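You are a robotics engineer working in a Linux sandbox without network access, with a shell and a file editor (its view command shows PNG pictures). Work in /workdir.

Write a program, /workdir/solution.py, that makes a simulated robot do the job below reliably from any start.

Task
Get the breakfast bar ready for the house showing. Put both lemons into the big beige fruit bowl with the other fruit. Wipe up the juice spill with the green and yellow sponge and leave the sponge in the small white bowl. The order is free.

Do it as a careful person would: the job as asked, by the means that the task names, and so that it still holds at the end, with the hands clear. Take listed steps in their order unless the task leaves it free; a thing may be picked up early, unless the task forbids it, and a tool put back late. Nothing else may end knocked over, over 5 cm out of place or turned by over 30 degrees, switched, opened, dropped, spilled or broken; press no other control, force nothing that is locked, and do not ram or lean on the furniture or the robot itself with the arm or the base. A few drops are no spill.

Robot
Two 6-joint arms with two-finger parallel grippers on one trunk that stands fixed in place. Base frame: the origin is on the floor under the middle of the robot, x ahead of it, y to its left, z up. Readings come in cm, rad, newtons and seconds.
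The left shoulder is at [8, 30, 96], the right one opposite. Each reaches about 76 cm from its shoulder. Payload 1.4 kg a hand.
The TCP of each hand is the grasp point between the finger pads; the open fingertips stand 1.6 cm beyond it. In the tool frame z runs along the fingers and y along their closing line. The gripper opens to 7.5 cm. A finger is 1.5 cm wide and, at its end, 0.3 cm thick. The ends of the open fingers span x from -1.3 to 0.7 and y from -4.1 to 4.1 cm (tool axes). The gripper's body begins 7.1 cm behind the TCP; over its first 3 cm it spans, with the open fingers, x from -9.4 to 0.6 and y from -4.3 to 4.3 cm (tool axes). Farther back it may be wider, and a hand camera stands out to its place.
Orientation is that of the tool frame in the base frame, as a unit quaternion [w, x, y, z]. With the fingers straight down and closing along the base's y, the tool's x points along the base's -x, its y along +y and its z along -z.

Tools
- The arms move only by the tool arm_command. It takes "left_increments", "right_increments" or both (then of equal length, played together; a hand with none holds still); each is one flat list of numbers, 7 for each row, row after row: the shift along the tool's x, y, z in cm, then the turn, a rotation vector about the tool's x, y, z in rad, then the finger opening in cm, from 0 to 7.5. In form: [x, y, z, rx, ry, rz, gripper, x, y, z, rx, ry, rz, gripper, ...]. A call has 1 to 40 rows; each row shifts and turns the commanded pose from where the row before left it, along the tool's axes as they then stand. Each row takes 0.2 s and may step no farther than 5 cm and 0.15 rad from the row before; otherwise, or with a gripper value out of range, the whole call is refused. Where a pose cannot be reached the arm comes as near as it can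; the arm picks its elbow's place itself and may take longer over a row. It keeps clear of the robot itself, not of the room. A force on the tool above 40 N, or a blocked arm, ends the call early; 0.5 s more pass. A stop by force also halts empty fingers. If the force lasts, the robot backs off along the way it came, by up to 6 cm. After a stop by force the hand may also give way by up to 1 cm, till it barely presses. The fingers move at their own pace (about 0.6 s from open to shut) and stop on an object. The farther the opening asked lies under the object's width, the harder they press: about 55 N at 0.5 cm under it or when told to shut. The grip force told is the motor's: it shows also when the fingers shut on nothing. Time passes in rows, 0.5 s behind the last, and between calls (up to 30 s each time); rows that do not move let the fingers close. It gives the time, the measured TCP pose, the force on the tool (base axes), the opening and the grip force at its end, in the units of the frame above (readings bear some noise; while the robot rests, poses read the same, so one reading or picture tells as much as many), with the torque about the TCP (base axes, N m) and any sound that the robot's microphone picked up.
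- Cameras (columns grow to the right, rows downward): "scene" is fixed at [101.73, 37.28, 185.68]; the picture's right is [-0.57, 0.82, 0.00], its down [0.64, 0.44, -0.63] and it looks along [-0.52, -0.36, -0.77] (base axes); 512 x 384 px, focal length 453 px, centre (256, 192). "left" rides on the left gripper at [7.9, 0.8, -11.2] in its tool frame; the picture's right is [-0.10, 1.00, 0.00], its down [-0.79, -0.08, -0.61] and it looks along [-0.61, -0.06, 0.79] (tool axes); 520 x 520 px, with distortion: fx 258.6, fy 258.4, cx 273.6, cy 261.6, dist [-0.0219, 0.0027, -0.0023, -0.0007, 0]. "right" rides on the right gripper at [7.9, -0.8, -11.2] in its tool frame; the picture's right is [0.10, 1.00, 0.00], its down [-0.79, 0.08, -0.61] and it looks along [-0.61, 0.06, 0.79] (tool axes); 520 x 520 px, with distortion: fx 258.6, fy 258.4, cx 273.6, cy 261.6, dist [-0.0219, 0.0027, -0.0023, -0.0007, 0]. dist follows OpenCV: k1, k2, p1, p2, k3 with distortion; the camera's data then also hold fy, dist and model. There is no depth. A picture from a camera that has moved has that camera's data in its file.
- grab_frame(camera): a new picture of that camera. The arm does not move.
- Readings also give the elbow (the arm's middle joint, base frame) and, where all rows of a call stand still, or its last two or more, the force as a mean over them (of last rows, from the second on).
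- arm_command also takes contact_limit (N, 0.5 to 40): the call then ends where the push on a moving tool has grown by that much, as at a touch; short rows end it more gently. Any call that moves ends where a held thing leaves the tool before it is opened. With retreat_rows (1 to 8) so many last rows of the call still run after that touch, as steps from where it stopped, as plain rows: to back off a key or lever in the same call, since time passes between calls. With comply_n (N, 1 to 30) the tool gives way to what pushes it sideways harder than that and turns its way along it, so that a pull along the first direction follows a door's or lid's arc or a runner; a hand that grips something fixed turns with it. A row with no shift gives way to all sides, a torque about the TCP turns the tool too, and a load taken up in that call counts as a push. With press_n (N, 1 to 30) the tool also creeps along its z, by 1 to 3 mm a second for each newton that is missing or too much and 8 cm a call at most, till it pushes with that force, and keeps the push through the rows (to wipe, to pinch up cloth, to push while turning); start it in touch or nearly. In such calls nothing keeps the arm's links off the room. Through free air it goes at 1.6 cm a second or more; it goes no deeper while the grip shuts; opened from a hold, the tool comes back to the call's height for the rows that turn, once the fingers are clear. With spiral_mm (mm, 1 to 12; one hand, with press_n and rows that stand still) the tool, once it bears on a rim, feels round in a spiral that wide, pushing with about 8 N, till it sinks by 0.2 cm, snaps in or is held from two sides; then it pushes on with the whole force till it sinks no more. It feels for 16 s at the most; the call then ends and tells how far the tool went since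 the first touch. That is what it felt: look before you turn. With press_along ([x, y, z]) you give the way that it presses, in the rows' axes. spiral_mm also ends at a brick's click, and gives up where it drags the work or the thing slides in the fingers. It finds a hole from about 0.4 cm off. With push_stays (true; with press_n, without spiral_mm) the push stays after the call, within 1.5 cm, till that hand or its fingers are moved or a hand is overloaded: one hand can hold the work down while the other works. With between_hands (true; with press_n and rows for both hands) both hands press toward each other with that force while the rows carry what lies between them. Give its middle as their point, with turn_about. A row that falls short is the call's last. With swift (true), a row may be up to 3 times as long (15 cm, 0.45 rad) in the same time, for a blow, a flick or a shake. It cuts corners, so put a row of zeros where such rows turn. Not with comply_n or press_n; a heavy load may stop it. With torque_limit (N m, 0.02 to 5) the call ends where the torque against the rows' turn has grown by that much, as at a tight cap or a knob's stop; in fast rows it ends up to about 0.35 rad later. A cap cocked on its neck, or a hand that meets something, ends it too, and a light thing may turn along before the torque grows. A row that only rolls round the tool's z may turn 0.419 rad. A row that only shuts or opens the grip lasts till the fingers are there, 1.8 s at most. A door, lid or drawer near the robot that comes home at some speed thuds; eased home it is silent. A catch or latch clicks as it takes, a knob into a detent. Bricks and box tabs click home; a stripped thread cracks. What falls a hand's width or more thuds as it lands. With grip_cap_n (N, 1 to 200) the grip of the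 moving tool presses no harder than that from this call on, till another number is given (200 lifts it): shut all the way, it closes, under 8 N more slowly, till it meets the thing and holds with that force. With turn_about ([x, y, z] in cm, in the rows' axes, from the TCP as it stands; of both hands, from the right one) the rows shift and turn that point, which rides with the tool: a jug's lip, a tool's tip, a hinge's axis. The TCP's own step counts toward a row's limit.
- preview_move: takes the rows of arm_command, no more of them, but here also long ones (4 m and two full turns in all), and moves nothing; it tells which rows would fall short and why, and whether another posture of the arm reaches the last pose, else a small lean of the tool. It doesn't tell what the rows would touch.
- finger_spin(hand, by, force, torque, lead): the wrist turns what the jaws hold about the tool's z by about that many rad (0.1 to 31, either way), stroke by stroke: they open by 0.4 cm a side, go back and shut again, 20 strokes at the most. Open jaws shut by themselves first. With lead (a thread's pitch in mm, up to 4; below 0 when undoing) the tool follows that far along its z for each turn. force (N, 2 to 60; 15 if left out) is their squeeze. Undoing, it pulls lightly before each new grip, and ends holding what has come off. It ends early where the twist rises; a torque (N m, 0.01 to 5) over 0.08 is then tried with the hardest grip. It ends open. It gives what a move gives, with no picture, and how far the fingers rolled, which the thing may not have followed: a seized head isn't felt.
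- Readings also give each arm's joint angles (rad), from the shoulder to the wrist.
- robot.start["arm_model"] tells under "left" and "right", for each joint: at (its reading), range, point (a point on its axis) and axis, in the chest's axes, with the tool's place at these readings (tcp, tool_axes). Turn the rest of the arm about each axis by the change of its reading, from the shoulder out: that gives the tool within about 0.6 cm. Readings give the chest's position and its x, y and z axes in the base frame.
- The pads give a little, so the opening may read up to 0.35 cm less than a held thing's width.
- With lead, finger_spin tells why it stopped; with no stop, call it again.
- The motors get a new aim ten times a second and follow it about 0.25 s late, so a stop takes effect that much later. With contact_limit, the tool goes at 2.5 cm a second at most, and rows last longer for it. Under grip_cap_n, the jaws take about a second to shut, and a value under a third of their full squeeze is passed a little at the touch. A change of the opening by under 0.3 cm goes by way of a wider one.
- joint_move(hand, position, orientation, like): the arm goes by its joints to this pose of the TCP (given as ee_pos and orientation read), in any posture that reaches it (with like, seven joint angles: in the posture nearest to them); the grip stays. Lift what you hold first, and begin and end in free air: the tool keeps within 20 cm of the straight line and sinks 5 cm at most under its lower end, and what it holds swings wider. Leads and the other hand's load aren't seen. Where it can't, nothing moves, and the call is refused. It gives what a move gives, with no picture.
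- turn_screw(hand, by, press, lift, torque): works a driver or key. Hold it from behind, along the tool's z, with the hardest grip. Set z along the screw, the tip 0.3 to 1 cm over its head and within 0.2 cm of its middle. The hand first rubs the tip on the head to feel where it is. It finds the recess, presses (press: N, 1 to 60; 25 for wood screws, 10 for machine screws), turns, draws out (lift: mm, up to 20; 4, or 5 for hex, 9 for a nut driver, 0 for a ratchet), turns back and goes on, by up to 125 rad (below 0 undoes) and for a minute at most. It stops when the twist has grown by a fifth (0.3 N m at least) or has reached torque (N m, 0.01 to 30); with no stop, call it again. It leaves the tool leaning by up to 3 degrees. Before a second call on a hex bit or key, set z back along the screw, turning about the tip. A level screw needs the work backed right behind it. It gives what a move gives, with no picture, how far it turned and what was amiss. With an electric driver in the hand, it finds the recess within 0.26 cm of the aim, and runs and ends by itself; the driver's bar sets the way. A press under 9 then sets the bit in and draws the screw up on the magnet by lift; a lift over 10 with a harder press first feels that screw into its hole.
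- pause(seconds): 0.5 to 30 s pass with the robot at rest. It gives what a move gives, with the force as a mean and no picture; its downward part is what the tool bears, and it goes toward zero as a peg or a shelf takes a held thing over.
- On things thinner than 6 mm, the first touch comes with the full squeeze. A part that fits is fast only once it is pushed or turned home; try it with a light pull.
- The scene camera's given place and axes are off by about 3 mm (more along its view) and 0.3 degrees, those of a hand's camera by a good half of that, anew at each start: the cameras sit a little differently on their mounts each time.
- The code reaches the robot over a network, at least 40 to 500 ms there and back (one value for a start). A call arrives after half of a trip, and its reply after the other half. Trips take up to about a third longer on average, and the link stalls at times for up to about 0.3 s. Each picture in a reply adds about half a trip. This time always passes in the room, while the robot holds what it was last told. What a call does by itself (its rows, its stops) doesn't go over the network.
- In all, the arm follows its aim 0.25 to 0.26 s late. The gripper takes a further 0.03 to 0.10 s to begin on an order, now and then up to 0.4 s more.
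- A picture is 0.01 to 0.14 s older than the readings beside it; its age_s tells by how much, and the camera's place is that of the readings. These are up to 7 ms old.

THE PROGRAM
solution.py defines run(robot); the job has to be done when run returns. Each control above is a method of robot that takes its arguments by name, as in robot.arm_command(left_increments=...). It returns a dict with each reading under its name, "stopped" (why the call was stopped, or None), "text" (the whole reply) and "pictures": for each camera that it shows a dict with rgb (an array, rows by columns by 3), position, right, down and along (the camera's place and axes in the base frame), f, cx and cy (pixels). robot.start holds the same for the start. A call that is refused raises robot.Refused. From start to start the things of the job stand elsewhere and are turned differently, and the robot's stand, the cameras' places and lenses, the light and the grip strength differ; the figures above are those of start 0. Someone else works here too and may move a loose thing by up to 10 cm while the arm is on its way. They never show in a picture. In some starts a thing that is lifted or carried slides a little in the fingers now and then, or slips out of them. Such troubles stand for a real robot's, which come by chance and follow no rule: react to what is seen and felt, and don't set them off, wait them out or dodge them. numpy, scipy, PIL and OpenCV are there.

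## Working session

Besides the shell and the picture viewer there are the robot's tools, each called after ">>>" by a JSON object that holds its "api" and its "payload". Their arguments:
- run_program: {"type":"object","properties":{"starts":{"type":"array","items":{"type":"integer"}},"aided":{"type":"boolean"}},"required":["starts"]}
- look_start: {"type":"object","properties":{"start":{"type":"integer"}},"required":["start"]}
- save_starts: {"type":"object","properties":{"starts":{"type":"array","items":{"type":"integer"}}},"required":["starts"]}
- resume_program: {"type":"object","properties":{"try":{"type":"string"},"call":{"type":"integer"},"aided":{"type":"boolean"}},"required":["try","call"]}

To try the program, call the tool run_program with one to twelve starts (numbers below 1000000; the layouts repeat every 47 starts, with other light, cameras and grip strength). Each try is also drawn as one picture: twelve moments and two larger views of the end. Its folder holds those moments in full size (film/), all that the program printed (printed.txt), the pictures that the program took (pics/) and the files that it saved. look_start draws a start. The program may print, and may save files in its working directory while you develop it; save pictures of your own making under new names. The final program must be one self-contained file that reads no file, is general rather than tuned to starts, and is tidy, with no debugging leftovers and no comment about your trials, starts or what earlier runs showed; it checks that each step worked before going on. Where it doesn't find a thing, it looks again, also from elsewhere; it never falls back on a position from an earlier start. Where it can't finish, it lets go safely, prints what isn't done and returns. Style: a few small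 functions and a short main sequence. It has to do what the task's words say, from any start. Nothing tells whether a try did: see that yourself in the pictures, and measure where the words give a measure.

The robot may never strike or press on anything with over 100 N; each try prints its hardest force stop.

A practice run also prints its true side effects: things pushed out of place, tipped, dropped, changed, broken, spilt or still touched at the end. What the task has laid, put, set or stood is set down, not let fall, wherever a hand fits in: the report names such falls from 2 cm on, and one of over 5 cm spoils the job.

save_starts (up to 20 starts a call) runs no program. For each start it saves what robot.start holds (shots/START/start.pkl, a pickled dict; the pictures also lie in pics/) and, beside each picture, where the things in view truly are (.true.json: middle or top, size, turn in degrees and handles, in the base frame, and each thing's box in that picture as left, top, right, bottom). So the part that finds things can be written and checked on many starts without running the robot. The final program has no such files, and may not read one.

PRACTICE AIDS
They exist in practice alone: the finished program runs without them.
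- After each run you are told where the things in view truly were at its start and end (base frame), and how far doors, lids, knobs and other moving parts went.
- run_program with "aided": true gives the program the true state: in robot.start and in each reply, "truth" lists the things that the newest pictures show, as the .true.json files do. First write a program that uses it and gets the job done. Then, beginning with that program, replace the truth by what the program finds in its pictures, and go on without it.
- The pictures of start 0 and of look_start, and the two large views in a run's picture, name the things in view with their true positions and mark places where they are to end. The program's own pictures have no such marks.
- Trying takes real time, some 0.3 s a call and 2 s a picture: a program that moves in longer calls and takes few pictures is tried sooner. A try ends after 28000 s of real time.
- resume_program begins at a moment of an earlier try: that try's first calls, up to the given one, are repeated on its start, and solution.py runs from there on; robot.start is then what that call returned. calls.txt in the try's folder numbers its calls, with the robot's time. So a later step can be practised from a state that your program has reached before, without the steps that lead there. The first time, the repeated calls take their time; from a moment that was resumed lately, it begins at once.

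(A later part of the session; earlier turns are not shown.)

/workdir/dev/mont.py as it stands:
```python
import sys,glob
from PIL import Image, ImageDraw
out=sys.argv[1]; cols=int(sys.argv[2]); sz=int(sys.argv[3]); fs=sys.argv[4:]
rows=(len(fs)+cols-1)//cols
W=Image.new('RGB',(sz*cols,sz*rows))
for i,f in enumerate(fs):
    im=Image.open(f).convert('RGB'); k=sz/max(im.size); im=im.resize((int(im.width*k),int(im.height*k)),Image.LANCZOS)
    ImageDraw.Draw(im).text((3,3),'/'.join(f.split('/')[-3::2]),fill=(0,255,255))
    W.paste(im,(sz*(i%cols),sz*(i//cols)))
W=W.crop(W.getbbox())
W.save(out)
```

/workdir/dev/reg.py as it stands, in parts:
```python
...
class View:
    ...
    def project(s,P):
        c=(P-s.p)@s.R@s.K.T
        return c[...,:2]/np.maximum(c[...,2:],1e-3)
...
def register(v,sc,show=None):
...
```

```bash
cd /workdir; sed -n 1,50p runs/003_start14/printed.txt | cut -c1-150; sed -n 25,45p runs/003_start1/printed.txt | cut -c1-130; for s in 14 1; do python dev/reg.py runs/003_start$s | grep -v '^    48\|^    10' | paste - -; done
```

```text
left [ 30.28  29.95 103.  ] err [-0.19  0.08 -0.31] [0.  0.2 0. ] [-4.0, -1.7, -3.5] [0.0, -0.06, 0.06] None 1.6 []
left [ 30.28  29.95 110.  ] err [-0.06  0.05 -0.36] [ 0.   1.3 -0.2] [-0.4, 0.0, -2.7] [0.03, 0.03, 0.0] None 3.0 []
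left [ 42.  32. 112.] err [-0.04  0.06  0.15] [0.2 0.  0. ] [1.1, -2.2, 1.7] [0.0, 0.0, 0.11] None 4.6 []
left [ 40.  48. 112.] err [-0.01 -0.36 -0.02] [ 0.  -0.3 -0.4] [-0.6, -1.0, -1.9] [0.01, 0.05, -0.08] None 6.4 []
left [ 42.  32. 112.] err [ 0.12  0.41 -0.4 ] [0.2 0.4 0.1] [2.1, 2.5, 4.8] [0.03, 0.06, -0.05] None 8.3 []
left [ 42.  32. 112.] err [ 0.04  0.18 -0.23] [-0.4  0.4  0.2] [1.9, 0.2, 0.5] [-0.06, 0.01, 0.06] None 12.0 []
left [ 50.  32. 112.] err [-0.16 -0.18  0.25] [ 0.1 -0.3 -0.6] [-5.6, -0.2, -3.9] [0.02, -0.09, -0.08] None 14.4 []
left [ 62.  36. 113.] err [-0.19 -0.06  0.59] [ 0.2 -0.5 -0.5] [4.3, 0.7, 2.5] [0.01, 0.09, -0.07] None 18.2 []
left [ 50.  30. 125.] err [ 0.46 -0.02 -0.41] [-0.1  0.4  0. ] [3.2, 0.6, 2.7] [0.0, -0.06, 0.0] None 20.1 []
left [ 50.  30. 125.] err [-0.02  0.14  0.09] [-0.4 -0.1  0.2] [3.8, 1.3, 4.8] [-0.06, 0.13, 0.02] None 23.8 []
left [ 50.  30. 125.] err [ 0.09  0.23 -0.34] [-0.1  0.7  0.2] [-3.4, 0.2, -4.0] [0.01, -0.09, 0.06] None 27.4 []
left [ 42.  32. 112.] err [0.08 0.   0.02] [ 0.6 -0.5 -0.6] [4.8, 1.2, 6.0] [0.07, 0.03, -0.03] None 31.2 []
right [ 30.29 -30.16 103.  ] err [-0.17 -0.17 -0.16] [-0.  -0.  -0.1] [-6.5, 1.1, -4.5] [0.01, -0.06, -0.01] None 33.2 []
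right [ 30.29 -30.16 110.  ] err [-0.07 -0.03 -0.46] [-0.2  1.2 -0. ] [-0.3, -1.7, -1.8] [0.0, 0.03, 0.01] None 34.6 []
right [ 42. -32. 112.] err [-0.24  0.05 -0.09] [-0.3  0.  -0.3] [-7.6, 2.0, -7.4] [-0.02, -0.09, -0.09] None 36.1 []
right [ 40. -48. 112.] err [-0.2   0.09  0.  ] [-0.2 -0.2  0.5] [-6.8, 5.0, -7.8] [-0.02, -0.06, -0.01] None 38.0 []
right [ 42. -32. 112.] err [ 0.22 -0.08 -0.17] [ 0.4  0.6 -0.3] [4.2, -0.1, 3.4] [0.07, 0.09, 0.0] None 41.1 []
right [ 42. -32. 112.] err [ 0.06  0.02 -0.22] [-0.4  0.9  0.4] [3.6, -0.6, 3.1] [-0.09, 0.07, -0.01] None 44.8 []
right [ 50. -32. 112.] err [-0.27 -0.31  0.41] [ 0.2 -0.2 -0.7] [3.4, 0.7, 4.7] [0.01, 0.1, -0.11] None 47.2 []
right [ 62. -36. 113.] err [-0.33 -0.06  0.61] [ 0.2 -0.3  0.4] [2.5, -0.9, 2.5] [-0.04, 0.07, 0.05] None 51.1 []
right [ 50. -30. 125.] err [ 0.4  -0.25 -0.83] [ 0.3  0.4 -0.3] [-1.3, -0.9, -3.9] [0.0, -0.08, 0.0] None 53.0 []
right [ 50. -30. 125.] err [-0.02 -0.12  0.08] [ 0.7 -0.  -0. ] [-4.3, -0.7, -7.1] [0.07, -0.08, 0.03] None 56.6 []
right [ 50. -30. 125.] err [ 0.08 -0.14 -0.38] [ 0.3  0.7 -0. ] [4.6, -0.4, 4.4] [0.06, 0.1, -0.01] None 60.2 []
right [ 42. -32. 112.] err [ 0.12 -0.22 -0.08] [-0.7  0.   0.2] [6.8, 0.2, 6.1] [-0.03, 0.02, 0.01] None 64.2 []
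left [ 46.  58. 106.] err [0.15 0.09 0.16] [ 0.4  0.2 -0.6] [7.7, 4.5, 3.2] [-0.03, 0.08, -0.03] None 67.1 []
left [46. 58. 99.] err [-0.08 -0.06 -1.03] [-0.5  1.5 -0.6] [3.7, 3.4, 0.6] [-0.02, 0.07, -0.04] None 68.2 []
left [46.  58.  98.5] err [-0.07  0.01 -0.91] [-0.6  1.3 -0.6] [1.5, 1.3, -1.5] [-0.03, 0.03, -0.05] None 69.0 []
left [46. 58. 98.] err [ 0.14  0.14 -0.49] [-0.1  0.7 -0.5] [8.8, 6.1, 3.5] [-0.07, 0.08, -0.07] None 69.8 []
left [46.  58.  97.5] err [ 0.02  0.07 -0.5 ] [-0.2  0.8 -0.5] [4.3, 3.2, 1.9] [-0.05, 0.06, -0.04] None 70.6 []
left [46. 58. 97.] err [ 0.05  0.07 -0.34] [-0.1  0.7 -0.5] [4.8, 3.1, 1.8] [-0.07, 0.03, -0.03] None 71.3 []
left [46.  58.  96.5] err [ 0.05  0.05 -0.52] [-0.2  0.8 -0.6] [4.3, 3.7, 2.0] [-0.06, 0.1, -0.02] None 72.1 []
left [46. 58. 96.] err [ 0.04 -0.05 -0.4 ] [-0.2  0.8 -0.6] [4.9, 3.0, 2.6] [-0.06, 0.03, -0.02] None 72.9 []
left [46.  58.  95.5] err [-0.01  0.   -0.45] [-0.2  0.8 -0.4] [5.1, 3.8, 1.6] [-0.06, 0.05, -0.07] None 73.7 []
left [46. 58. 95.] err [ 0.    0.02 -0.45] [-0.2  0.8 -0.4] [5.9, 3.7, 2.5] [-0.09, 0.07, -0.05] None 74.4 []
left [46.  58.  94.5] err [-0.15 -0.05 -0.44] [-0.2  0.8 -0.4] [4.0, 2.9, 1.1] [-0.06, 0.04, -0.04] None 75.3 []
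left [46. 58. 94.] err [-0.05  0.05 -0.21] [-0.   0.5 -0.4] [3.4, 2.0, 1.6] [-0.03, 0.02, -0.01] None 76.1 []
left [46.  58.  93.5] err [0.02 0.14 0.1 ] [ 0.2  0.2 -0.4] [5.4, 3.6, 3.5] [-0.05, 0.08, -0.03] None 76.9 []
left [46. 58. 93.] err [0.03 0.14 0.56] [ 0.2  0.1 -0.5] [2.2, 2.3, 4.5] [0.04, -0.09, -0.02] None 77.7 []
left [46.  58.  92.5] err [0.04 0.11 1.04] [ 0.5 -0.3 -0.4] [4.1, 2.0, 5.8] [0.01, 0.09, -0.05] None 78.4 []
left [46. 58. 92.] err [0.04 0.13 1.5 ] [ 0.5 -0.3 -0.4] [1.5, 1.2, 7.9] [0.07, -0.07, -0.06] None 79.2 []
left [46.  58.  91.5] err [0.06 0.12 1.96] [ 0.7 -0.6 -0.4] [-0.3, -0.4, 8.6] [0.11, -0.14, -0.03] None 80.0 []
left [ 46.  58. 102.] err [-0.09  0.01  0.34] [ 0.6 -0.3 -0.3] [-2.9, -2.7, -2.3] [0.05, -0.07, -0.03] None 81.4 []
left [46. 58. 99.] err [ 0.05  0.18 -0.11] [ 0.   0.4 -0.4] [6.8, 3.6, 3.4] [-0.05, 0.04, 0.01] None 82.1 []
left [46. 58. 92.] err [0.02 0.11 6.56] [-0.1  0.6 -0.4] [-2.2, -1.0, -1.0] [0.01, -0.02, 0.01] stopped in row 2 (left hand): the force on the tool ch
left [ 46.  58. 102.] err [0.01 0.1  0.67] [ 0.7 -0.8 -0.1] [-6.6, -4.4, -2.9] [0.04, -0.04, -0.02] None 84.0 []
left [46. 58. 99.] err [0.14 0.2  0.04] [-0.   0.1 -0.1] [4.3, 2.7, 1.6] [-0.03, 0.04, -0.04] None 84.8 []
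left [46. 58. 92.] err [0.12 0.16 6.71] [ 0.   0.1 -0.2] [4.0, 2.6, 1.3] [0.02, 0.04, 0.01] stopped in row 2 (left hand): the force on the tool change
left [ 46.  58. 102.] err [-0.02  0.04  0.68] [ 0.5 -1.   0.2] [1.8, 0.6, 1.1] [0.03, 0.01, -0.03] None 86.7 []
left [46. 58. 99.] err [-0.02 -0.1  -0.06] [-0.2  0.1  0.3] [7.0, 5.0, 3.4] [-0.04, 0.11, -0.01] None 87.4 []
left [46. 58. 92.] err [ 0.04 -0.02  1.47] [ 0.6 -1.2  0.4] [1.3, 1.4, 6.4] [0.01, -0.09, -0.02] None 91.6 []
left [ 46.  58. 106.] err [-1.74 -0.22 -0.65] [-0.2  2.4 -0.2] [-8.3, -5.5, -6.3] [0.02, -0.04, -0.03] None 67.1 []
left [46. 58. 99.] err [-2.08 -0.28 -1.44] [-1.1  3.7 -0. ] [1.9, 1.8, 2.3] [-0.06, 0.06, -0.07] None 68.3 []
left [46.  58.  98.5] err [-2.08 -0.31 -1.44] [-1.3  3.8 -0.1] [5.6, 3.6, 1.2] [-0.12, 0.03, -0.08] None 69.1 []
left [46. 58. 98.] err [-2.17 -0.28 -1.42] [-1.2  3.8 -0. ] [5.4, 4.0, 1.6] [-0.03, 0.03, -0.03] None 69.9 []
left [46.  58.  97.5] err [-2.19 -0.3  -1.42] [-1.2  3.8 -0. ] [5.4, 3.6, 1.8] [-0.06, 0.03, -0.06] None 70.7 []
left [46. 58. 97.] err [-2.25 -0.28 -1.38] [-1.2  3.8 -0. ] [2.6, 1.0, 1.2] [-0.06, 0.06, -0.03] None 71.5 []
left [46.  58.  96.5] err [-2.22 -0.27 -0.95] [-1.   3.5  0. ] [6.6, 4.3, 5.2] [-0.1, 0.12, -0.01] None 72.3 []
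left [46. 58. 96.] err [-2.24 -0.26 -0.49] [-0.7  3.1  0. ] [5.5, 3.9, 6.0] [-0.11, 0.16, -0.02] None 73.1 []
left [46.  58.  95.5] err [-2.27 -0.26 -0.01] [-0.5  2.8  0.1] [4.4, 3.6, 7.0] [-0.11, 0.18, -0.05] None 73.9 []
left [46. 58. 95.] err [-2.28 -0.27  0.47] [-0.3  2.5  0.1] [3.7, 2.6, 6.9] [-0.1, 0.2, -0.08] None 74.7 []
left [46.  58.  94.5] err [-2.32 -0.27  0.96] [ 0.2  1.9 -0.1] [2.0, 0.5, 8.9] [-0.11, 0.17, -0.03] None 75.5 []
left [46. 58. 94.] err [-2.33 -0.29  1.43] [ 0.4  1.7 -0.1] [2.6, 1.6, 10.7] [-0.18, 0.26, -0.03] None 76.2 []
left [46.  58.  93.5] err [-2.34 -0.29  1.9 ] [ 0.4  1.5 -0.1] [1.8, 0.8, 13.7] [-0.22, 0.28, -0.09] None 77.0 []
left [46. 58. 93.] err [-2.34 -0.25  2.38] [ 0.7  1.1 -0. ] [1.5, 0.6, 13.6] [-0.24, 0.31, -0.06] None 77.8 []
left [46.  58.  92.5] err [-2.37 -0.26  2.87] [1.1 0.5 0. ] [-0.6, -1.5, 14.1] [-0.23, 0.29, -0.05] None 78.6 []
left [46. 58. 92.] err [-2.38 -0.24  3.33] [1.4 0.3 0.1] [-1.7, -1.2, 16.0] [-0.29, 0.35, -0.02] None 79.4 []
left [46.  58.  91.5] err [-2.39 -0.24  3.79] [1.5 0.1 0.1] [-2.4, -1.3, 17.3] [-0.3, 0.39, -0.08] None 80.2 []
left [ 46.  58. 102.] err [-1.92 -0.23 -0.42] [-0.2  2.4  0.1] [-7.7, -5.9, -5.6] [0.02, -0.04, -0.04] None 81.5 []
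left [46. 58. 99.] err [-2.14 -0.27 -1.61] [-1.3  4.  -0. ] [8.6, 5.6, 2.5] [-0.06, 0.04, -0.03] None 82.3 []
left [46. 58. 92.] err [-2.05 -0.23  5.11] [-1.3  3.8  0. ] [2.3, 1.0, 0.5] [-0.06, 0.03, 0.0] stopped in row 2 (left hand): the f
left [ 46.  58. 102.] err [-0.36  0.27  0.82] [ 1.8 -1.3  0.6] [-0.4, 0.4, 1.6] [0.07, 0.01, -0.02] None 84.3 []
1 left [ 30.13  32.83 119.05]	    5 97 93 [ 0.6  -4.06  0.27] [-0.46  0.5   0.92] 0.72
2 left [ 29.08  42.89 118.83]	    5 46 45 [ 1.98 -3.48  0.28] [-0.75  1.16  0.74] 0.56
3 left [ 31.71  26.86 118.64]	    5 69 68 [ 0.91 -3.8   0.7 ] [-0.57  0.89  0.96] 0.73
4 left [ 32.6   38.76 119.31]	    5 98 91 [-0.09 -4.38  0.45] [-0.53  0.58  1.12] 0.66
5 left [ 36.36  32.74 114.62]	    5 56 52 [ 0.43 -4.47  0.47] [-0.79  0.33  1.22] 0.62
6 left [ 53.03  27.36 119.69]	    5 74 71 [ 1.27 -4.38  0.55] [-1.41  0.3   1.23] 0.66
7 left [ 41.16  22.12 130.88]	    5 58 56 [ 1.01 -4.33  1.36] [-1.24  0.06  1.28] 0.77
8 left [ 41.55  37.9  132.27]	    5 134 122 [-0.48 -4.41  0.84] [-1.5   0.19  1.85] 0.85
9 left [ 30.15  32.87 118.81]	    5 97 91 [ 0.73 -4.32  0.28] [-0.49  0.54  0.97] 0.75
10 right [ 29.88 -32.52 118.69]	    5 126 125 [ 2.43 -5.05 -3.91] [-0.23 -0.09  1.18] 0.69
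11 right [ 28.88 -42.97 118.69]	    5 127 124 [ 0.33 -5.85 -3.98] [-0.13 -0.98  1.16] 0.52
12 right [ 32.76 -38.52 119.27]	    5 124 116 [ 3.09 -4.59 -3.91] [-0.53 -0.25  1.25] 0.53
13 right [ 31.58 -26.41 118.69]	    5 88 84 [ 1.83 -5.2  -3.7 ] [ 0.01 -0.31  1.46] 0.66
14 right [ 36.18 -32.84 114.61]	    5 81 81 [ 3.42 -4.69 -3.03] [-0.62 -0.31  1.62] 0.31
15 right [ 52.91 -27.33 119.63]	    5 162 160 [ 3.09 -5.04 -1.63] [-0.95 -0.84  2.68] 0.36
16 right [ 41.03 -22.21 130.31]	    5 71 71 [ 3.52 -4.95 -1.8 ] [-0.96 -0.77  2.72] 0.34
17 right [ 41.5  -37.74 132.06]	    5 85 84 [ 5.28 -4.44 -1.79] [-1.27 -0.78  1.98] 0.54
18 right [ 30.2  -32.86 118.69]	    5 127 125 [ 2.39 -5.   -3.89] [-0.2  -0.16  1.2 ] 0.63
19 left [47.46 59.47 93.99]	0.05023312568664551
1 left [ 30.01  32.54 119.36]	    5 136 127 [ 1.36  4.83 -2.32] [ 0.59 -0.53 -0.92] 0.62
2 left [ 29.4   36.07 119.26]	    5 133 125 [ 0.54  5.28 -2.53] [ 0.61 -1.01 -0.92] 0.63
3 left [ 30.98  26.44 118.97]	    5 113 105 [ 0.76  5.04 -2.28] [ 0.51 -0.77 -1.07] 0.66
4 left [ 31.89  38.47 119.32]	    5 136 117 [ 1.78  5.02 -2.45] [ 0.53 -0.25 -0.74] 0.85
5 left [ 35.39  32.6  114.4 ]	    5 129 121 [ 2.09  5.05 -1.84] [ 0.65 -0.68 -1.52] 0.5
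6 left [ 52.23  27.36 118.87]	    5 97 93 [ 1.39  5.6  -0.7 ] [ 1.35 -0.91 -2.24] 0.72
7 left [ 41.07  22.45 130.39]	    5 83 68 [ 1.97  5.36 -0.54] [ 1.46 -0.66 -2.23] 0.7
8 left [ 41.59  37.85 131.83]	    5 181 162 [ 3.24  5.26 -0.98] [ 1.5  -0.04 -1.92] 0.82
9 left [ 30.52  32.78 118.44]	    5 126 117 [ 1.23  4.8  -2.65] [ 0.52 -0.65 -0.92] 0.67
10 right [ 29.94 -32.58 118.69]	    5 128 126 [-1.13 -1.03 -1.06] [ 0.53 -0.64  0.58] 0.56
11 right [ 29.12 -42.84 118.67]	    5 115 113 [-0.98 -0.58 -0.92] [ 0.64 -0.76  0.47] 0.64
12 right [ 32.71 -38.51 119.27]	    5 127 123 [-0.73 -0.84 -1.3 ] [ 0.5  -1.08  0.75] 0.57
13 right [ 31.73 -26.38 118.69]	    5 96 91 [-1.17 -0.78 -1.03] [ 0.69 -0.52  0.43] 0.73
14 right [ 36.33 -32.81 114.65]	    5 76 75 [-0.45 -1.04 -1.65] [ 0.43 -0.75  0.33] 0.69
15 right [ 53.14 -27.28 119.58]	    5 149 146 [-0.38 -0.83 -1.52] [ 0.67 -0.49  0.54] 0.5
16 right [ 41.13 -22.21 130.67]	    5 91 87 [-0.3  -0.75 -1.81] [ 0.67 -0.65  0.78] 0.44
17 right [ 41.61 -37.62 132.02]	    5 96 96 [-0.19 -0.86 -1.63] [ 0.38 -0.92  0.65] 0.46
18 right [ 30.3  -32.82 118.63]	    5 130 129 [-1.06 -0.93 -0.91] [ 0.52 -0.65  0.54] 0.53
19 left [47.54 58.87 95.81]	0.08799552917480469
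```

```bash
cd /workdir; sed -n 1,12p runs/003_start1/printed.txt | cut -c1-450; cat > dev/fit.py <<'EOF'
import sys; sys.path.insert(0,'dev')
from reg import *
import io,contextlib
def fk(m,q):
    R=np.eye(3);t=np.zeros(3)
    for a,p,ax,qq in zip(m['at'],m['point'],m['axis'],q):
        D=Rot.from_rotvec(np.array(ax)*(qq-a)).as_matrix(); p=np.array(p)
        t=t+R@(p-D@p); R=R@D
    return R@np.array(m['tcp'])+t+[0,0,96], R@np.array(m['tool_axes']).T
for run in sys.argv[1:]:
    L=pickle.load(open(run+'/log.pkl','rb')); sc=View(L[0][1]['pictures']['scene'])
    for h in('left','right'):
        m=L[0][1]['arm_model'][h]; D=[]
        for c,r in L[:19]:
            if c==h:
                v=View(r['pictures'][c]); p0,R0=v.p.copy(),v.R.copy()
                with contextlib.redirect_stdout(io.StringIO()): x=register(v,sc)
                q=np.array(r[h+'_joint angles']); p,R=fk(m,q)
                dR=v.R@R0.T
                D.append((q,v.p+dR@(p-p0),dR@R))
        for mode in('base','tool','both'):
            def f(x):
                o=[]
                for q,p,R in D:
                    pp,RR=fk(m,q+x[:7]); pp=pp+(x[7:10] if mode!='tool' else 0)+(RR@x[10:] if mode!='base' else 0)
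                    o.append(np.r_[pp-p,np.degrees(Rot.from_matrix(RR@R.T).as_rotvec())])
                return np.array(o)
            s=least_squares(lambda x:np.r_[(f(x)*[1,1,1,.3,.3,.3]).ravel(),x[:7]*2,x[7:]*.05],np.zeros(13))
            print(run,h,mode,np.degrees(s.x[:7]).round(1),s.x[7:].round(1),'rms',np.sqrt((f(s.x)**2).mean(0)).round(2))
EOF
python dev/fit.py runs/003_start14 runs/003_start1
```

```text
left [ 34.92  51.17 103.  ] err [ 1.09  0.48 -2.02] [ 2.1 -3.3 -0. ] [-5.2, -2.7, -4.6] [0.24, -0.39, 0.02] None 1.6 ['left hand out of reach, approached as far as the arm can: row 5 (row 5: joint 4 at its end (1 is at the shoulder); short by 2.0 cm and 0.0 rad)']
left [ 34.92  51.17 110.  ] err [ 0.55  0.39 -5.11] [ 1.1 12.   0.7] [3.0, 1.0, -0.2] [0.18, -0.22, 0.03] None 2.8 ['left hand out of reach, approached as far as the arm can: row 3 (row 3: joint 4 at its end (1 is at the shoulder); short by 2.5 cm and 0.087 rad)']
left [ 42.  32. 112.] err [ 0.13 -0.48  1.03] [-1.1 -2.8 -0.7] [-5.5, -0.4, -8.3] [0.01, -0.47, -0.03] None 5.0 []
left [ 40.  48. 112.] err [  1.53 -11.04   0.84] [ -0.1  -2.5 -19.7] [-4.4, -1.9, -5.1] [0.12, -0.38, 0.03] None 6.3 ['left hand out of reach, approached as far as the arm can: row 3 (row 3: joint 4 at its end (1 is at the shoulder); short by 2.7 cm and 0.087 rad)']
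left [ 42.  32. 112.] err [-1.14  0.1  -0.73] [-0.3  3.9  0.8] [4.7, 1.7, 4.7] [0.04, 0.11, -0.04] None 8.4 []
left [ 42.  32. 112.] err [-1.1  -0.1  -0.73] [-1.1  3.9  0.9] [1.5, 0.5, 0.5] [-0.04, -0.03, 0.05] None 12.2 []
left [ 50.  32. 112.] err [-1.29 -0.24 -0.73] [-0.5  3.2 -0.3] [3.6, -0.4, 4.9] [0.03, 0.02, -0.04] None 14.5 []
left [ 62.  36. 113.] err [-1.43  0.01 -0.84] [-0.5  2.7  0.1] [-2.0, 0.1, -0.3] [-0.01, 0.03, -0.06] None 18.4 []
left [ 50.  30. 125.] err [-0.14  0.44 -1.53] [-0.7  3.8  0.9] [0.9, 0.3, -2.8] [0.02, -0.09, 0.02] None 20.4 []
left [ 50.  30. 125.] err [-0.55  0.23 -0.5 ] [-1.1  2.6  0.7] [-3.9, 1.5, -5.5] [-0.04, -0.03, 0.05] None 24.1 []
left [ 50.  30. 125.] err [-0.25  0.2  -1.17] [-0.9  3.9  0.7] [6.6, 0.3, 7.0] [-0.03, 0.11, -0.01] None 27.8 []
left [ 42.  32. 112.] err [ 0.35  0.02 -0.5 ] [-0.   0.   0.2] [4.1, -1.1, 0.1] [0.11, -0.35, -0.02] None 31.7 []
runs/003_start14 left base [ 0.3 -0.2 -0.   0.9 -4.8  0.9  0.3] [-2.2  0.3  0.4  0.   0.   0. ] rms [0.06 0.19 0.23 0.33 0.26 0.29]
runs/003_start14 left tool [-0.4 -4.5 -0.   4.8 -4.5  0.4 -0. ] [ 0.  -0.  -0.  -0.   0.3 -0.1] rms [0.19 0.3  0.26 0.2  0.26 0.28]
runs/003_start14 left both [ 0.2  0.9 -0.  -1.3 -3.8  0.8  0.4] [-1.9  0.2 -0.3  0.1  0.2 -0.7] rms [0.11 0.14 0.1  0.28 0.22 0.29]
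runs/003_start14 right base [-0.3 -0.5 -0.  -0.7 -3.6 -0.7  4.5] [-1.6 -0.5  0.   0.   0.   0. ] rms [0.1  0.14 0.1  0.18 0.21 0.11]
runs/003_start14 right tool [-1.5 -3.9 -0.   3.  -3.9 -1.4  3.7] [-0.  -0.  -0.   0.1  0.   0. ] rms [0.13 0.27 0.24 0.36 0.17 0.19]
runs/003_start14 right both [-0.5  0.2 -0.  -0.5 -4.6 -0.8  4.4] [-1.9 -0.5  0.4  0.2  0.1 -0.2] rms [0.05 0.08 0.08 0.17 0.21 0.11]
runs/003_start1 left base [ 0.  -1.1  0.   1.5  4.8  0.7 -2.7] [ 3.  -0.7 -0.3  0.   0.   0. ] rms [0.08 0.16 0.09 0.12 0.21 0.3 ]
runs/003_start1 left tool [ 1.2  6.5 -0.  -5.4  4.   1.2 -1.8] [ 0.  -0.   0.   0.4 -0.3 -0.9] rms [0.17 0.25 0.29 0.34 0.23 0.34]
runs/003_start1 left both [-0.  -0.3  0.   1.5  4.   0.7 -2.8] [ 2.7 -0.7 -0.1  0.1 -0.2 -0.2] rms [0.04 0.1  0.09 0.14 0.21 0.28]
runs/003_start1 right base [ 0.5 -0.7  0.   0.5 -0.5  1.7  1. ] [ 0.7 -0.6  0.2  0.   0.   0. ] rms [0.08 0.15 0.15 0.21 0.19 0.19]
runs/003_start1 right tool [-0.5  2.4  0.  -2.5 -0.9  1.1  0.2] [-0.  -0.   0.   0.4  0.1 -0.9] rms [0.15 0.11 0.11 0.18 0.13 0.19]
runs/003_start1 right both [ 0.3  0.8  0.  -0.5 -1.1  1.6  0.8] [ 0.4 -0.6  0.2  0.3  0.1 -0.6] rms [0.06 0.08 0.08 0.17 0.17 0.19]
```

```bash
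cd /workdir; cat > dev/kin.py <<'EOF'
import sys; sys.path.insert(0,'dev')
from reg import *
DOWN=np.diag([-1.,1,-1])
def fk(q,s,P):
    L1,L2,bend,L3,tx,tz,w0=P
    a2=q[1]+q[2]-bend; a3=q[1]+q[2]+q[3]
    r=2+L1*np.sin(q[1])+L2*np.sin(a2)+L3*np.sin(a3); z=96+L1*np.cos(q[1])+L2*np.cos(a2)+L3*np.cos(a3)
    R=(Rot.from_euler('z',q[0])*Rot.from_euler('YXZ',[a3-np.pi,q[4]+w0*s,q[5]])).as_matrix()@DOWN
    return np.array([6+r*np.cos(q[0]),30*s+r*np.sin(q[0]),z])+R@[tx,0,tz],R
D=[]
rs=[r for run in('runs/003_start14','runs/003_start1') for c,r in pickle.load(open(run+'/log.pkl','rb'))]+[pickle.load(open(f'shots/{i}/start.pkl','rb')) for i in range(20)]
for r in rs:
    for h,s in(('left',1),('right',-1)):
        j=r[h+'_joint angles']; o=r[h+'_orientation']
        D.append((np.array([-s*j[0],j[1],j[3],j[4],s*(j[5]-np.pi/2),s*j[6]]),s,np.array(r[h+'_ee_pos']),Rot.from_quat(o[1:]+o[:1]).as_matrix()))
def f(P):
    return np.array([np.r_[fk(q,s,P)[0]-p,np.degrees(Rot.from_matrix(fk(q,s,P)[1]@R.T).as_rotvec())] for q,s,p,R in D])
s=least_squares(lambda P:f(P).ravel(),[26.4,25.2,.24,7.4,4.4,16.63,0]); print(s.x.round(3),abs(f(s.x)).max(0).round(2))
for i in range(20):
    r=pickle.load(open(f'shots/{i}/start.pkl','rb')); o=[]
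    for h in('left','right'):
        p=r['pictures'][h]; q=r[h+'_orientation']; R=Rot.from_quat(q[1:]+q[:1]).as_matrix()
        o+=[(R.T@(p['position']-r[h+'_ee_pos'])).round(2),(R.T@p['along']).round(3),p['f'],p['cx'],p['cy']]
    print(i,*o, 'dist' in r['pictures']['scene'])
from PIL import Image
W=Image.new('RGB',(300*5,130*8))
for i in range(20):
    r=pickle.load(open(f'shots/{i}/start.pkl','rb'))
    for k,h in enumerate(('left','right')):
        v=View(r['pictures'][h]); q=r[h+'_orientation']; R=Rot.from_quat(q[1:]+q[:1]).as_matrix()
        im=v.rgb.copy()
        for y in(-3.75,3.75):
            for x in(.7,0,-1.3):
                u=v.project(r[h+'_ee_pos']+R@[x,y,1.6]); im[int(round(u[1])),int(round(u[0]))]=(0,255,0)
        W.paste(Image.fromarray(im[200:287,170:370]).resize((300,130)),(300*(i%5),130*(i//5*2+k)))
W.save('pics/a.png')
EOF
python dev/kin.py; python dev/mont.py pics/b.png 4 400 $(ls runs/003_start14/pics/*_left.png | sed -n 2,9p) $(ls runs/003_start14/pics/*_right.png | sed -n 4,7p)
```

```text
[26.407 25.234  0.239  7.368  4.41  16.644  0.   ] [0.06 0.07 0.09 0.15 0.17 0.17]
0 [  7.9    0.67 -11.32] [-0.608 -0.058  0.792] 258.6 273.6 261.6 [  7.81  -0.85 -11.11] [-0.608  0.06   0.791] 258.6 273.6 261.6 False
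1 [  7.87   0.76 -11.31] [-0.61 -0.06  0.79] 258.6 273.6 261.6 [  7.85  -0.71 -11.17] [-0.609  0.058  0.791] 258.6 273.6 261.6 False
2 [  7.84   0.75 -11.28] [-0.611 -0.061  0.79 ] 258.6 273.6 261.6 [  7.82  -0.78 -11.14] [-0.611  0.059  0.79 ] 258.6 273.6 261.6 False
3 [  7.83   0.68 -11.32] [-0.609 -0.06   0.791] 258.6 273.6 261.6 [  7.85  -0.86 -11.1 ] [-0.609  0.058  0.791] 258.6 273.6 261.6 False
4 [  7.85   0.86 -11.35] [-0.608 -0.059  0.792] 258.6 273.6 261.6 [  8.    -0.67 -11.11] [-0.609  0.06   0.791] 258.6 273.6 261.6 False
5 [  8.01   0.8  -11.37] [-0.609 -0.06   0.79 ] 258.6 273.6 261.6 [  7.98  -0.83 -11.11] [-0.609  0.058  0.791] 258.6 273.6 261.6 False
6 [  7.81   0.75 -11.3 ] [-0.609 -0.061  0.791] 258.6 273.6 261.6 [  7.83  -0.7  -11.19] [-0.609  0.06   0.791] 258.6 273.6 261.6 False
7 [  7.89   0.83 -11.31] [-0.608 -0.059  0.791] 258.6 273.6 261.6 [  7.97  -0.73 -11.17] [-0.61   0.061  0.79 ] 258.6 273.6 261.6 False
8 [  7.95   0.81 -11.31] [-0.609 -0.059  0.791] 258.6 273.6 261.6 [  7.97  -0.81 -11.14] [-0.608  0.06   0.791] 258.6 273.6 261.6 False
9 [  7.92   0.73 -11.33] [-0.609 -0.061  0.791] 258.6 273.6 261.6 [  7.84  -0.85 -11.11] [-0.609  0.059  0.791] 258.6 273.6 261.6 False
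10 [  7.88   0.82 -11.32] [-0.609 -0.06   0.791] 258.6 273.6 261.6 [  7.95  -0.71 -11.14] [-0.609  0.061  0.791] 258.6 273.6 261.6 False
11 [  7.9    0.68 -11.31] [-0.61  -0.059  0.79 ] 258.6 273.6 261.6 [  7.82  -0.83 -11.11] [-0.61  0.06  0.79] 258.6 273.6 261.6 False
12 [  7.83   0.85 -11.3 ] [-0.609 -0.059  0.791] 258.6 273.6 261.6 [  7.87  -0.68 -11.15] [-0.61   0.059  0.79 ] 258.6 273.6 261.6 False
13 [  7.91   0.87 -11.34] [-0.608 -0.058  0.792] 258.6 273.6 261.6 [  8.01  -0.7  -11.11] [-0.609  0.061  0.791] 258.6 273.6 261.6 False
14 [  7.8    0.83 -11.32] [-0.609 -0.062  0.791] 258.6 273.6 261.6 [  7.9   -0.71 -11.13] [-0.61   0.058  0.791] 258.6 273.6 261.6 False
15 [  7.83   0.78 -11.33] [-0.608 -0.062  0.792] 258.6 273.6 261.6 [  7.81  -0.73 -11.13] [-0.609  0.06   0.791] 258.6 273.6 261.6 False
16 [  7.84   0.72 -11.29] [-0.61  -0.059  0.79 ] 258.6 273.6 261.6 [  7.82  -0.78 -11.17] [-0.609  0.061  0.791] 258.6 273.6 261.6 False
17 [  7.82   0.74 -11.31] [-0.61  -0.059  0.79 ] 258.6 273.6 261.6 [  7.8   -0.71 -11.13] [-0.61   0.059  0.79 ] 258.6 273.6 261.6 False
18 [  7.98   0.79 -11.29] [-0.611 -0.059  0.789] 258.6 273.6 261.6 [  7.97  -0.84 -11.16] [-0.61  0.06  0.79] 258.6 273.6 261.6 False
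19 [  7.93   0.72 -11.33] [-0.609 -0.06   0.791] 258.6 273.6 261.6 [  7.84  -0.88 -11.1 ] [-0.61   0.061  0.79 ] 258.6 273.6 261.6 False
```

View /workdir/pics/a.png

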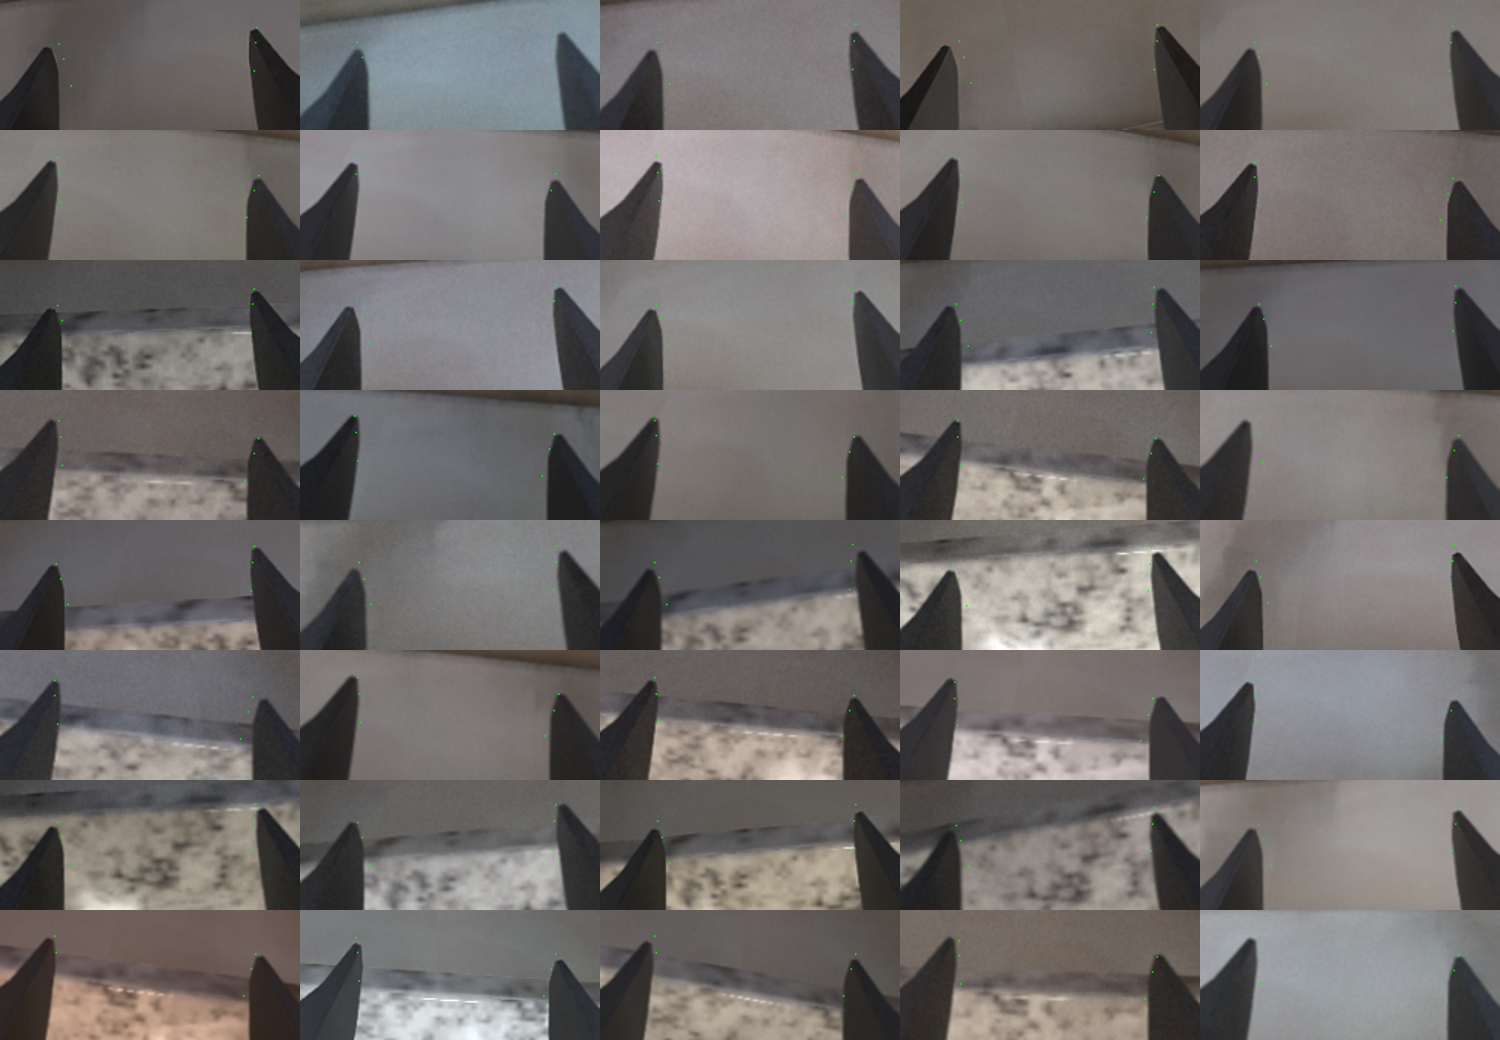

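View /workdir/pics/b.png

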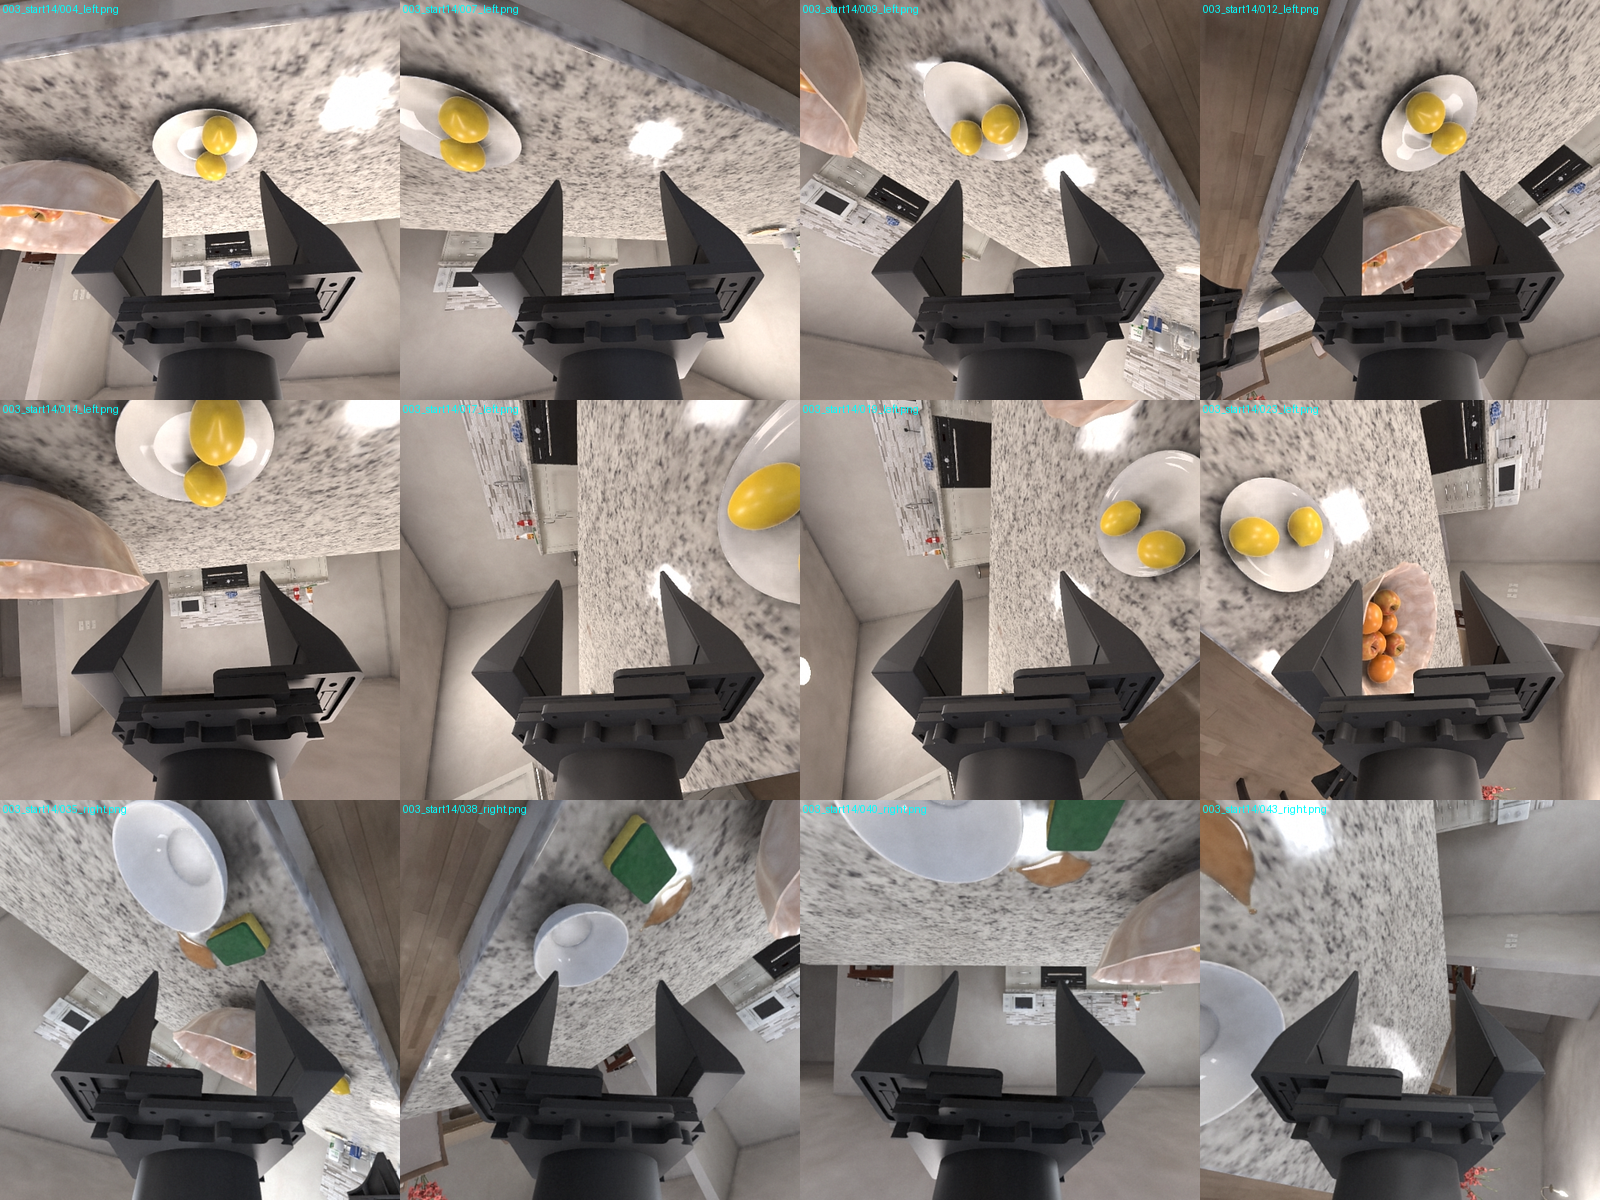

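```bash
cd /workdir; cat > dev/shape.py <<'EOF'
import sys; sys.path.insert(0,'dev')
from reg import *
import io,contextlib,json
def wb(rgb):
    hsv=cv2.cvtColor(rgb,cv2.COLOR_RGB2HSV); m=(hsv[...,1]<60)&(hsv[...,2]>110)&(hsv[...,2]<245)
    g=np.median(rgb[m],0); return cv2.cvtColor(cv2.GaussianBlur((rgb/g).astype(np.float32),(0,0),.8),cv2.COLOR_RGB2HSV),g
for s in range(20):
    r=pickle.load(open(f'shots/{s}/start.pkl','rb')); v=View(r['pictures']['scene']); H,g=wb(v.rgb)
    T=json.load(open(f'shots/{s}/pics/000_scene.true.json'))['things']; o=[]
    b=np.array([t for t in T if t['name']=='fruit bowl'][0]['centre'])
    for n,P in[('lem',T[0]['centre']),('spg',np.add([t for t in T if t['name']=='sponge'][0]['centre'],[0,0,1.6])),('or',b+[-7.8,-6.5,1.3]),('ap',b+[5.9,5.3,-1]),('spill',b+[-3,-27,-8]),('floor',[25,0,0])]:
        u=v.project(np.array(P,float)).round().astype(int).clip(2,[509,381]); x=np.median(H[u[1]-2:u[1]+3,u[0]-2:u[0]+3].reshape(-1,3),0); o.append('%s %3.0f %.2f %.2f'%(n,*x))
    print(s,g,*o,sep=' | ')
L=pickle.load(open('runs/003_start14/log.pkl','rb')); sc=View(L[0][1]['pictures']['scene'])
ims=[]
for i,c,R,Hh in[(1,(67,1),21,18),(5,(67,1),21,18),(10,(67,1),21,18),(13,(51.9,-38.6),10.5,9),(10,(51.9,-38.6),10.5,9),(1,(61,31),10.5,9)]:
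    h=L[i][0]; v=View(L[i][1]['pictures'][h])
    with contextlib.redirect_stdout(io.StringIO()): register(v,sc)
    prof={(67,1):[(6.5,0),(7,1.2),(10.8,3.8),(13.4,6.6),(15.6,10),(17.2,13.3),(18.4,15.8)],(61,31):[(5,0),(10,2)]}.get(c,[(3,0),(5,1.6),(6.6,4),(7.45,6.8)])
    im=cv2.resize(v.rgb,None,fx=2,fy=2,interpolation=cv2.INTER_CUBIC); a=np.linspace(0,6.28,120); U=[]
    for r,z in prof:
        u=v.project(np.c_[c[0]+r*np.cos(a),c[1]+r*np.sin(a),0*a+z+92.5])*2+.5; U.append(u)
        for k in u: cv2.circle(im,tuple(int(j) for j in k.clip(-9,2000)),1,(0,255,0))
    m=np.concatenate(U).clip(0,1040).mean(0).clip(260,780).astype(int)
    ims.append(im[m[1]-200:m[1]+200,m[0]-260:m[0]+260] if m[1]>260 else im[:400,m[0]-260:m[0]+260])
cv2.imwrite('pics/a.png',np.vstack([np.hstack(ims[:3]),np.hstack(ims[3:])])[...,::-1])
# lemon shape
rays=[]
for i in(1,3,4,7,8):
    v=View(L[i][1]['pictures']['left'])
    with contextlib.redirect_stdout(io.StringIO()): register(v,sc)
    H,_=wb(v.rgb); m=((H[...,0]>42)&(H[...,0]<70)&(H[...,1]>.42)).astype(np.uint8)
    for c in cv2.findContours(m,cv2.RETR_EXTERNAL,cv2.CHAIN_APPROX_NONE)[0]:
        if cv2.contourArea(c)>800:
            d=v.rays(c[:,0].astype(float)); d/=np.linalg.norm(d,axis=1)[:,None]; rays.append(np.c_[d*0+v.p,d])
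rays=np.concatenate(rays); S=np.linspace(-1,1,13)
def f(x):
    o=[]
    off=np.r_[S*x[10],x[13],-x[14]]; rad=np.r_[x[11]-x[12]*S**2,.5,.5]
    for l in(x[:5],x[5:10]):
        ax=np.array([np.cos(l[3])*np.cos(l[4]),np.sin(l[3])*np.cos(l[4]),np.sin(l[4])]); C=l[:3]+off[:,None]*ax
        o.append((np.linalg.norm(np.cross(C[:,None]-rays[:,:3],rays[:,3:]),axis=-1)-rad[:,None]).min(0))
    return np.min(o,0)
s=least_squares(f,[55.2,33.7,96.2,2.8,.4,64.5,31.8,95.8,.9,0,1.5,3,.6,3.7,3.7],loss='soft_l1',f_scale=.1); print(s.x.round(2),s.fun.std())
EOF
python dev/shape.py
```

```text
0 | [145. 139. 131.] | lem  48 0.70 1.43 | spg 141 0.45 0.54 | or  30 0.71 1.45 | ap  29 0.57 1.26 | spill  19 0.10 1.21 | floor  51 0.01 0.82
1 | [168. 158. 150.] | lem  49 0.72 1.10 | spg 137 0.42 0.54 | or  29 0.75 1.14 | ap  29 0.61 0.86 | spill  27 0.13 0.88 | floor  27 0.14 0.47
2 | [206. 189. 178.] | lem  48 0.67 1.19 | spg 139 0.46 0.53 | or  32 0.68 1.22 | ap  29 0.60 0.92 | spill  27 0.24 0.79 | floor  23 0.13 0.50
3 | [145. 139. 135.] | lem  49 0.64 1.43 | spg  70 0.11 1.18 | or  30 0.68 1.43 | ap  30 0.56 1.22 | spill  18 0.11 1.13 | floor 203 0.05 1.33
4 | [144. 136. 129.] | lem  48 0.64 1.51 | spg 121 0.20 0.70 | or  29 0.73 1.41 | ap  34 0.58 1.10 | spill  28 0.45 0.93 | floor  25 0.04 0.89
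5 | [148. 141. 134.] | lem  48 0.69 1.30 | spg 140 0.46 0.58 | or  31 0.73 1.46 | ap  42 0.58 1.22 | spill  28 0.42 0.87 | floor 134 0.01 1.09
6 | [160. 149. 141.] | lem  49 0.67 1.27 | spg 140 0.48 0.55 | or  30 0.69 1.42 | ap  41 0.53 1.23 | spill  27 0.41 0.84 | floor 150 0.01 1.03
7 | [171. 159. 148.] | lem  48 0.71 0.96 | spg 138 0.48 0.49 | or  29 0.73 0.96 | ap  19 0.57 0.82 | spill  28 0.30 0.73 | floor 223 0.08 0.75
8 | [156. 147. 137.] | lem  48 0.69 1.37 | spg 140 0.38 0.65 | or  31 0.67 1.47 | ap  43 0.54 1.28 | spill  28 0.35 0.86 | floor  49 0.03 1.10
9 | [149. 144. 144.] | lem  48 0.68 1.44 | spg 140 0.44 0.55 | or  30 0.72 1.44 | ap  29 0.59 1.30 | spill  17 0.12 1.22 | floor 289 0.02 0.70
10 | [179. 162. 147.] | lem  48 0.67 1.22 | spg 137 0.48 0.51 | or  30 0.67 1.27 | ap  32 0.61 0.83 | spill  28 0.48 0.81 | floor 206 0.10 0.83
11 | [151. 143. 137.] | lem  49 0.67 1.38 | spg 147 0.34 0.66 | or  29 0.68 1.45 | ap  40 0.46 1.15 | spill  28 0.17 0.92 | floor 213 0.04 1.19
12 | [165. 149. 136.] | lem  50 0.66 1.52 | spg 139 0.40 0.59 | or  31 0.72 1.50 | ap  42 0.58 1.26 | spill  26 0.49 0.88 | floor 239 0.01 1.09
13 | [177. 168. 163.] | lem  48 0.67 1.18 | spg 140 0.46 0.52 | or  31 0.71 1.22 | ap  30 0.57 1.03 | spill  29 0.33 0.80 | floor  27 0.23 0.45
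14 | [174. 161. 152.] | lem  48 0.66 1.16 | spg 139 0.46 0.51 | or  30 0.71 1.23 | ap  34 0.55 1.09 | spill  24 0.16 1.19 | floor 212 0.09 1.17
15 | [148. 138. 127.] | lem  47 0.67 1.19 | spg 139 0.50 0.48 | or  30 0.70 1.33 | ap  38 0.56 1.09 | spill  27 0.44 0.74 | floor  20 0.02 0.76
16 | [161. 157. 156.] | lem  49 0.67 1.33 | spg 142 0.45 0.60 | or  31 0.69 1.40 | ap  31 0.56 1.15 | spill  24 0.12 1.40 | floor 217 0.07 1.55
17 | [167. 161. 144.] | lem  47 0.67 1.36 | spg 137 0.45 0.50 | or  30 0.73 1.33 | ap  34 0.55 1.21 | spill  23 0.18 1.18 | floor  16 0.03 0.80
18 | [157. 146. 141.] | lem  48 0.65 1.42 | spg 141 0.46 0.54 | or  30 0.69 1.43 | ap  27 0.57 1.24 | spill  23 0.13 1.17 | floor  20 0.10 1.19
19 | [160. 155. 148.] | lem  48 0.64 1.46 | spg 140 0.47 0.54 | or  30 0.69 1.43 | ap  33 0.58 1.07 | spill  28 0.48 0.90 | floor  18 0.20 0.58
[5.547e+01 3.382e+01 9.611e+01 3.040e+00 1.800e-01 6.465e+01 3.186e+01
 9.589e+01 7.300e-01 4.000e-02 1.260e+00 2.760e+00 6.400e-01 3.120e+00
 3.370e+00] 0.11821672764326233
```

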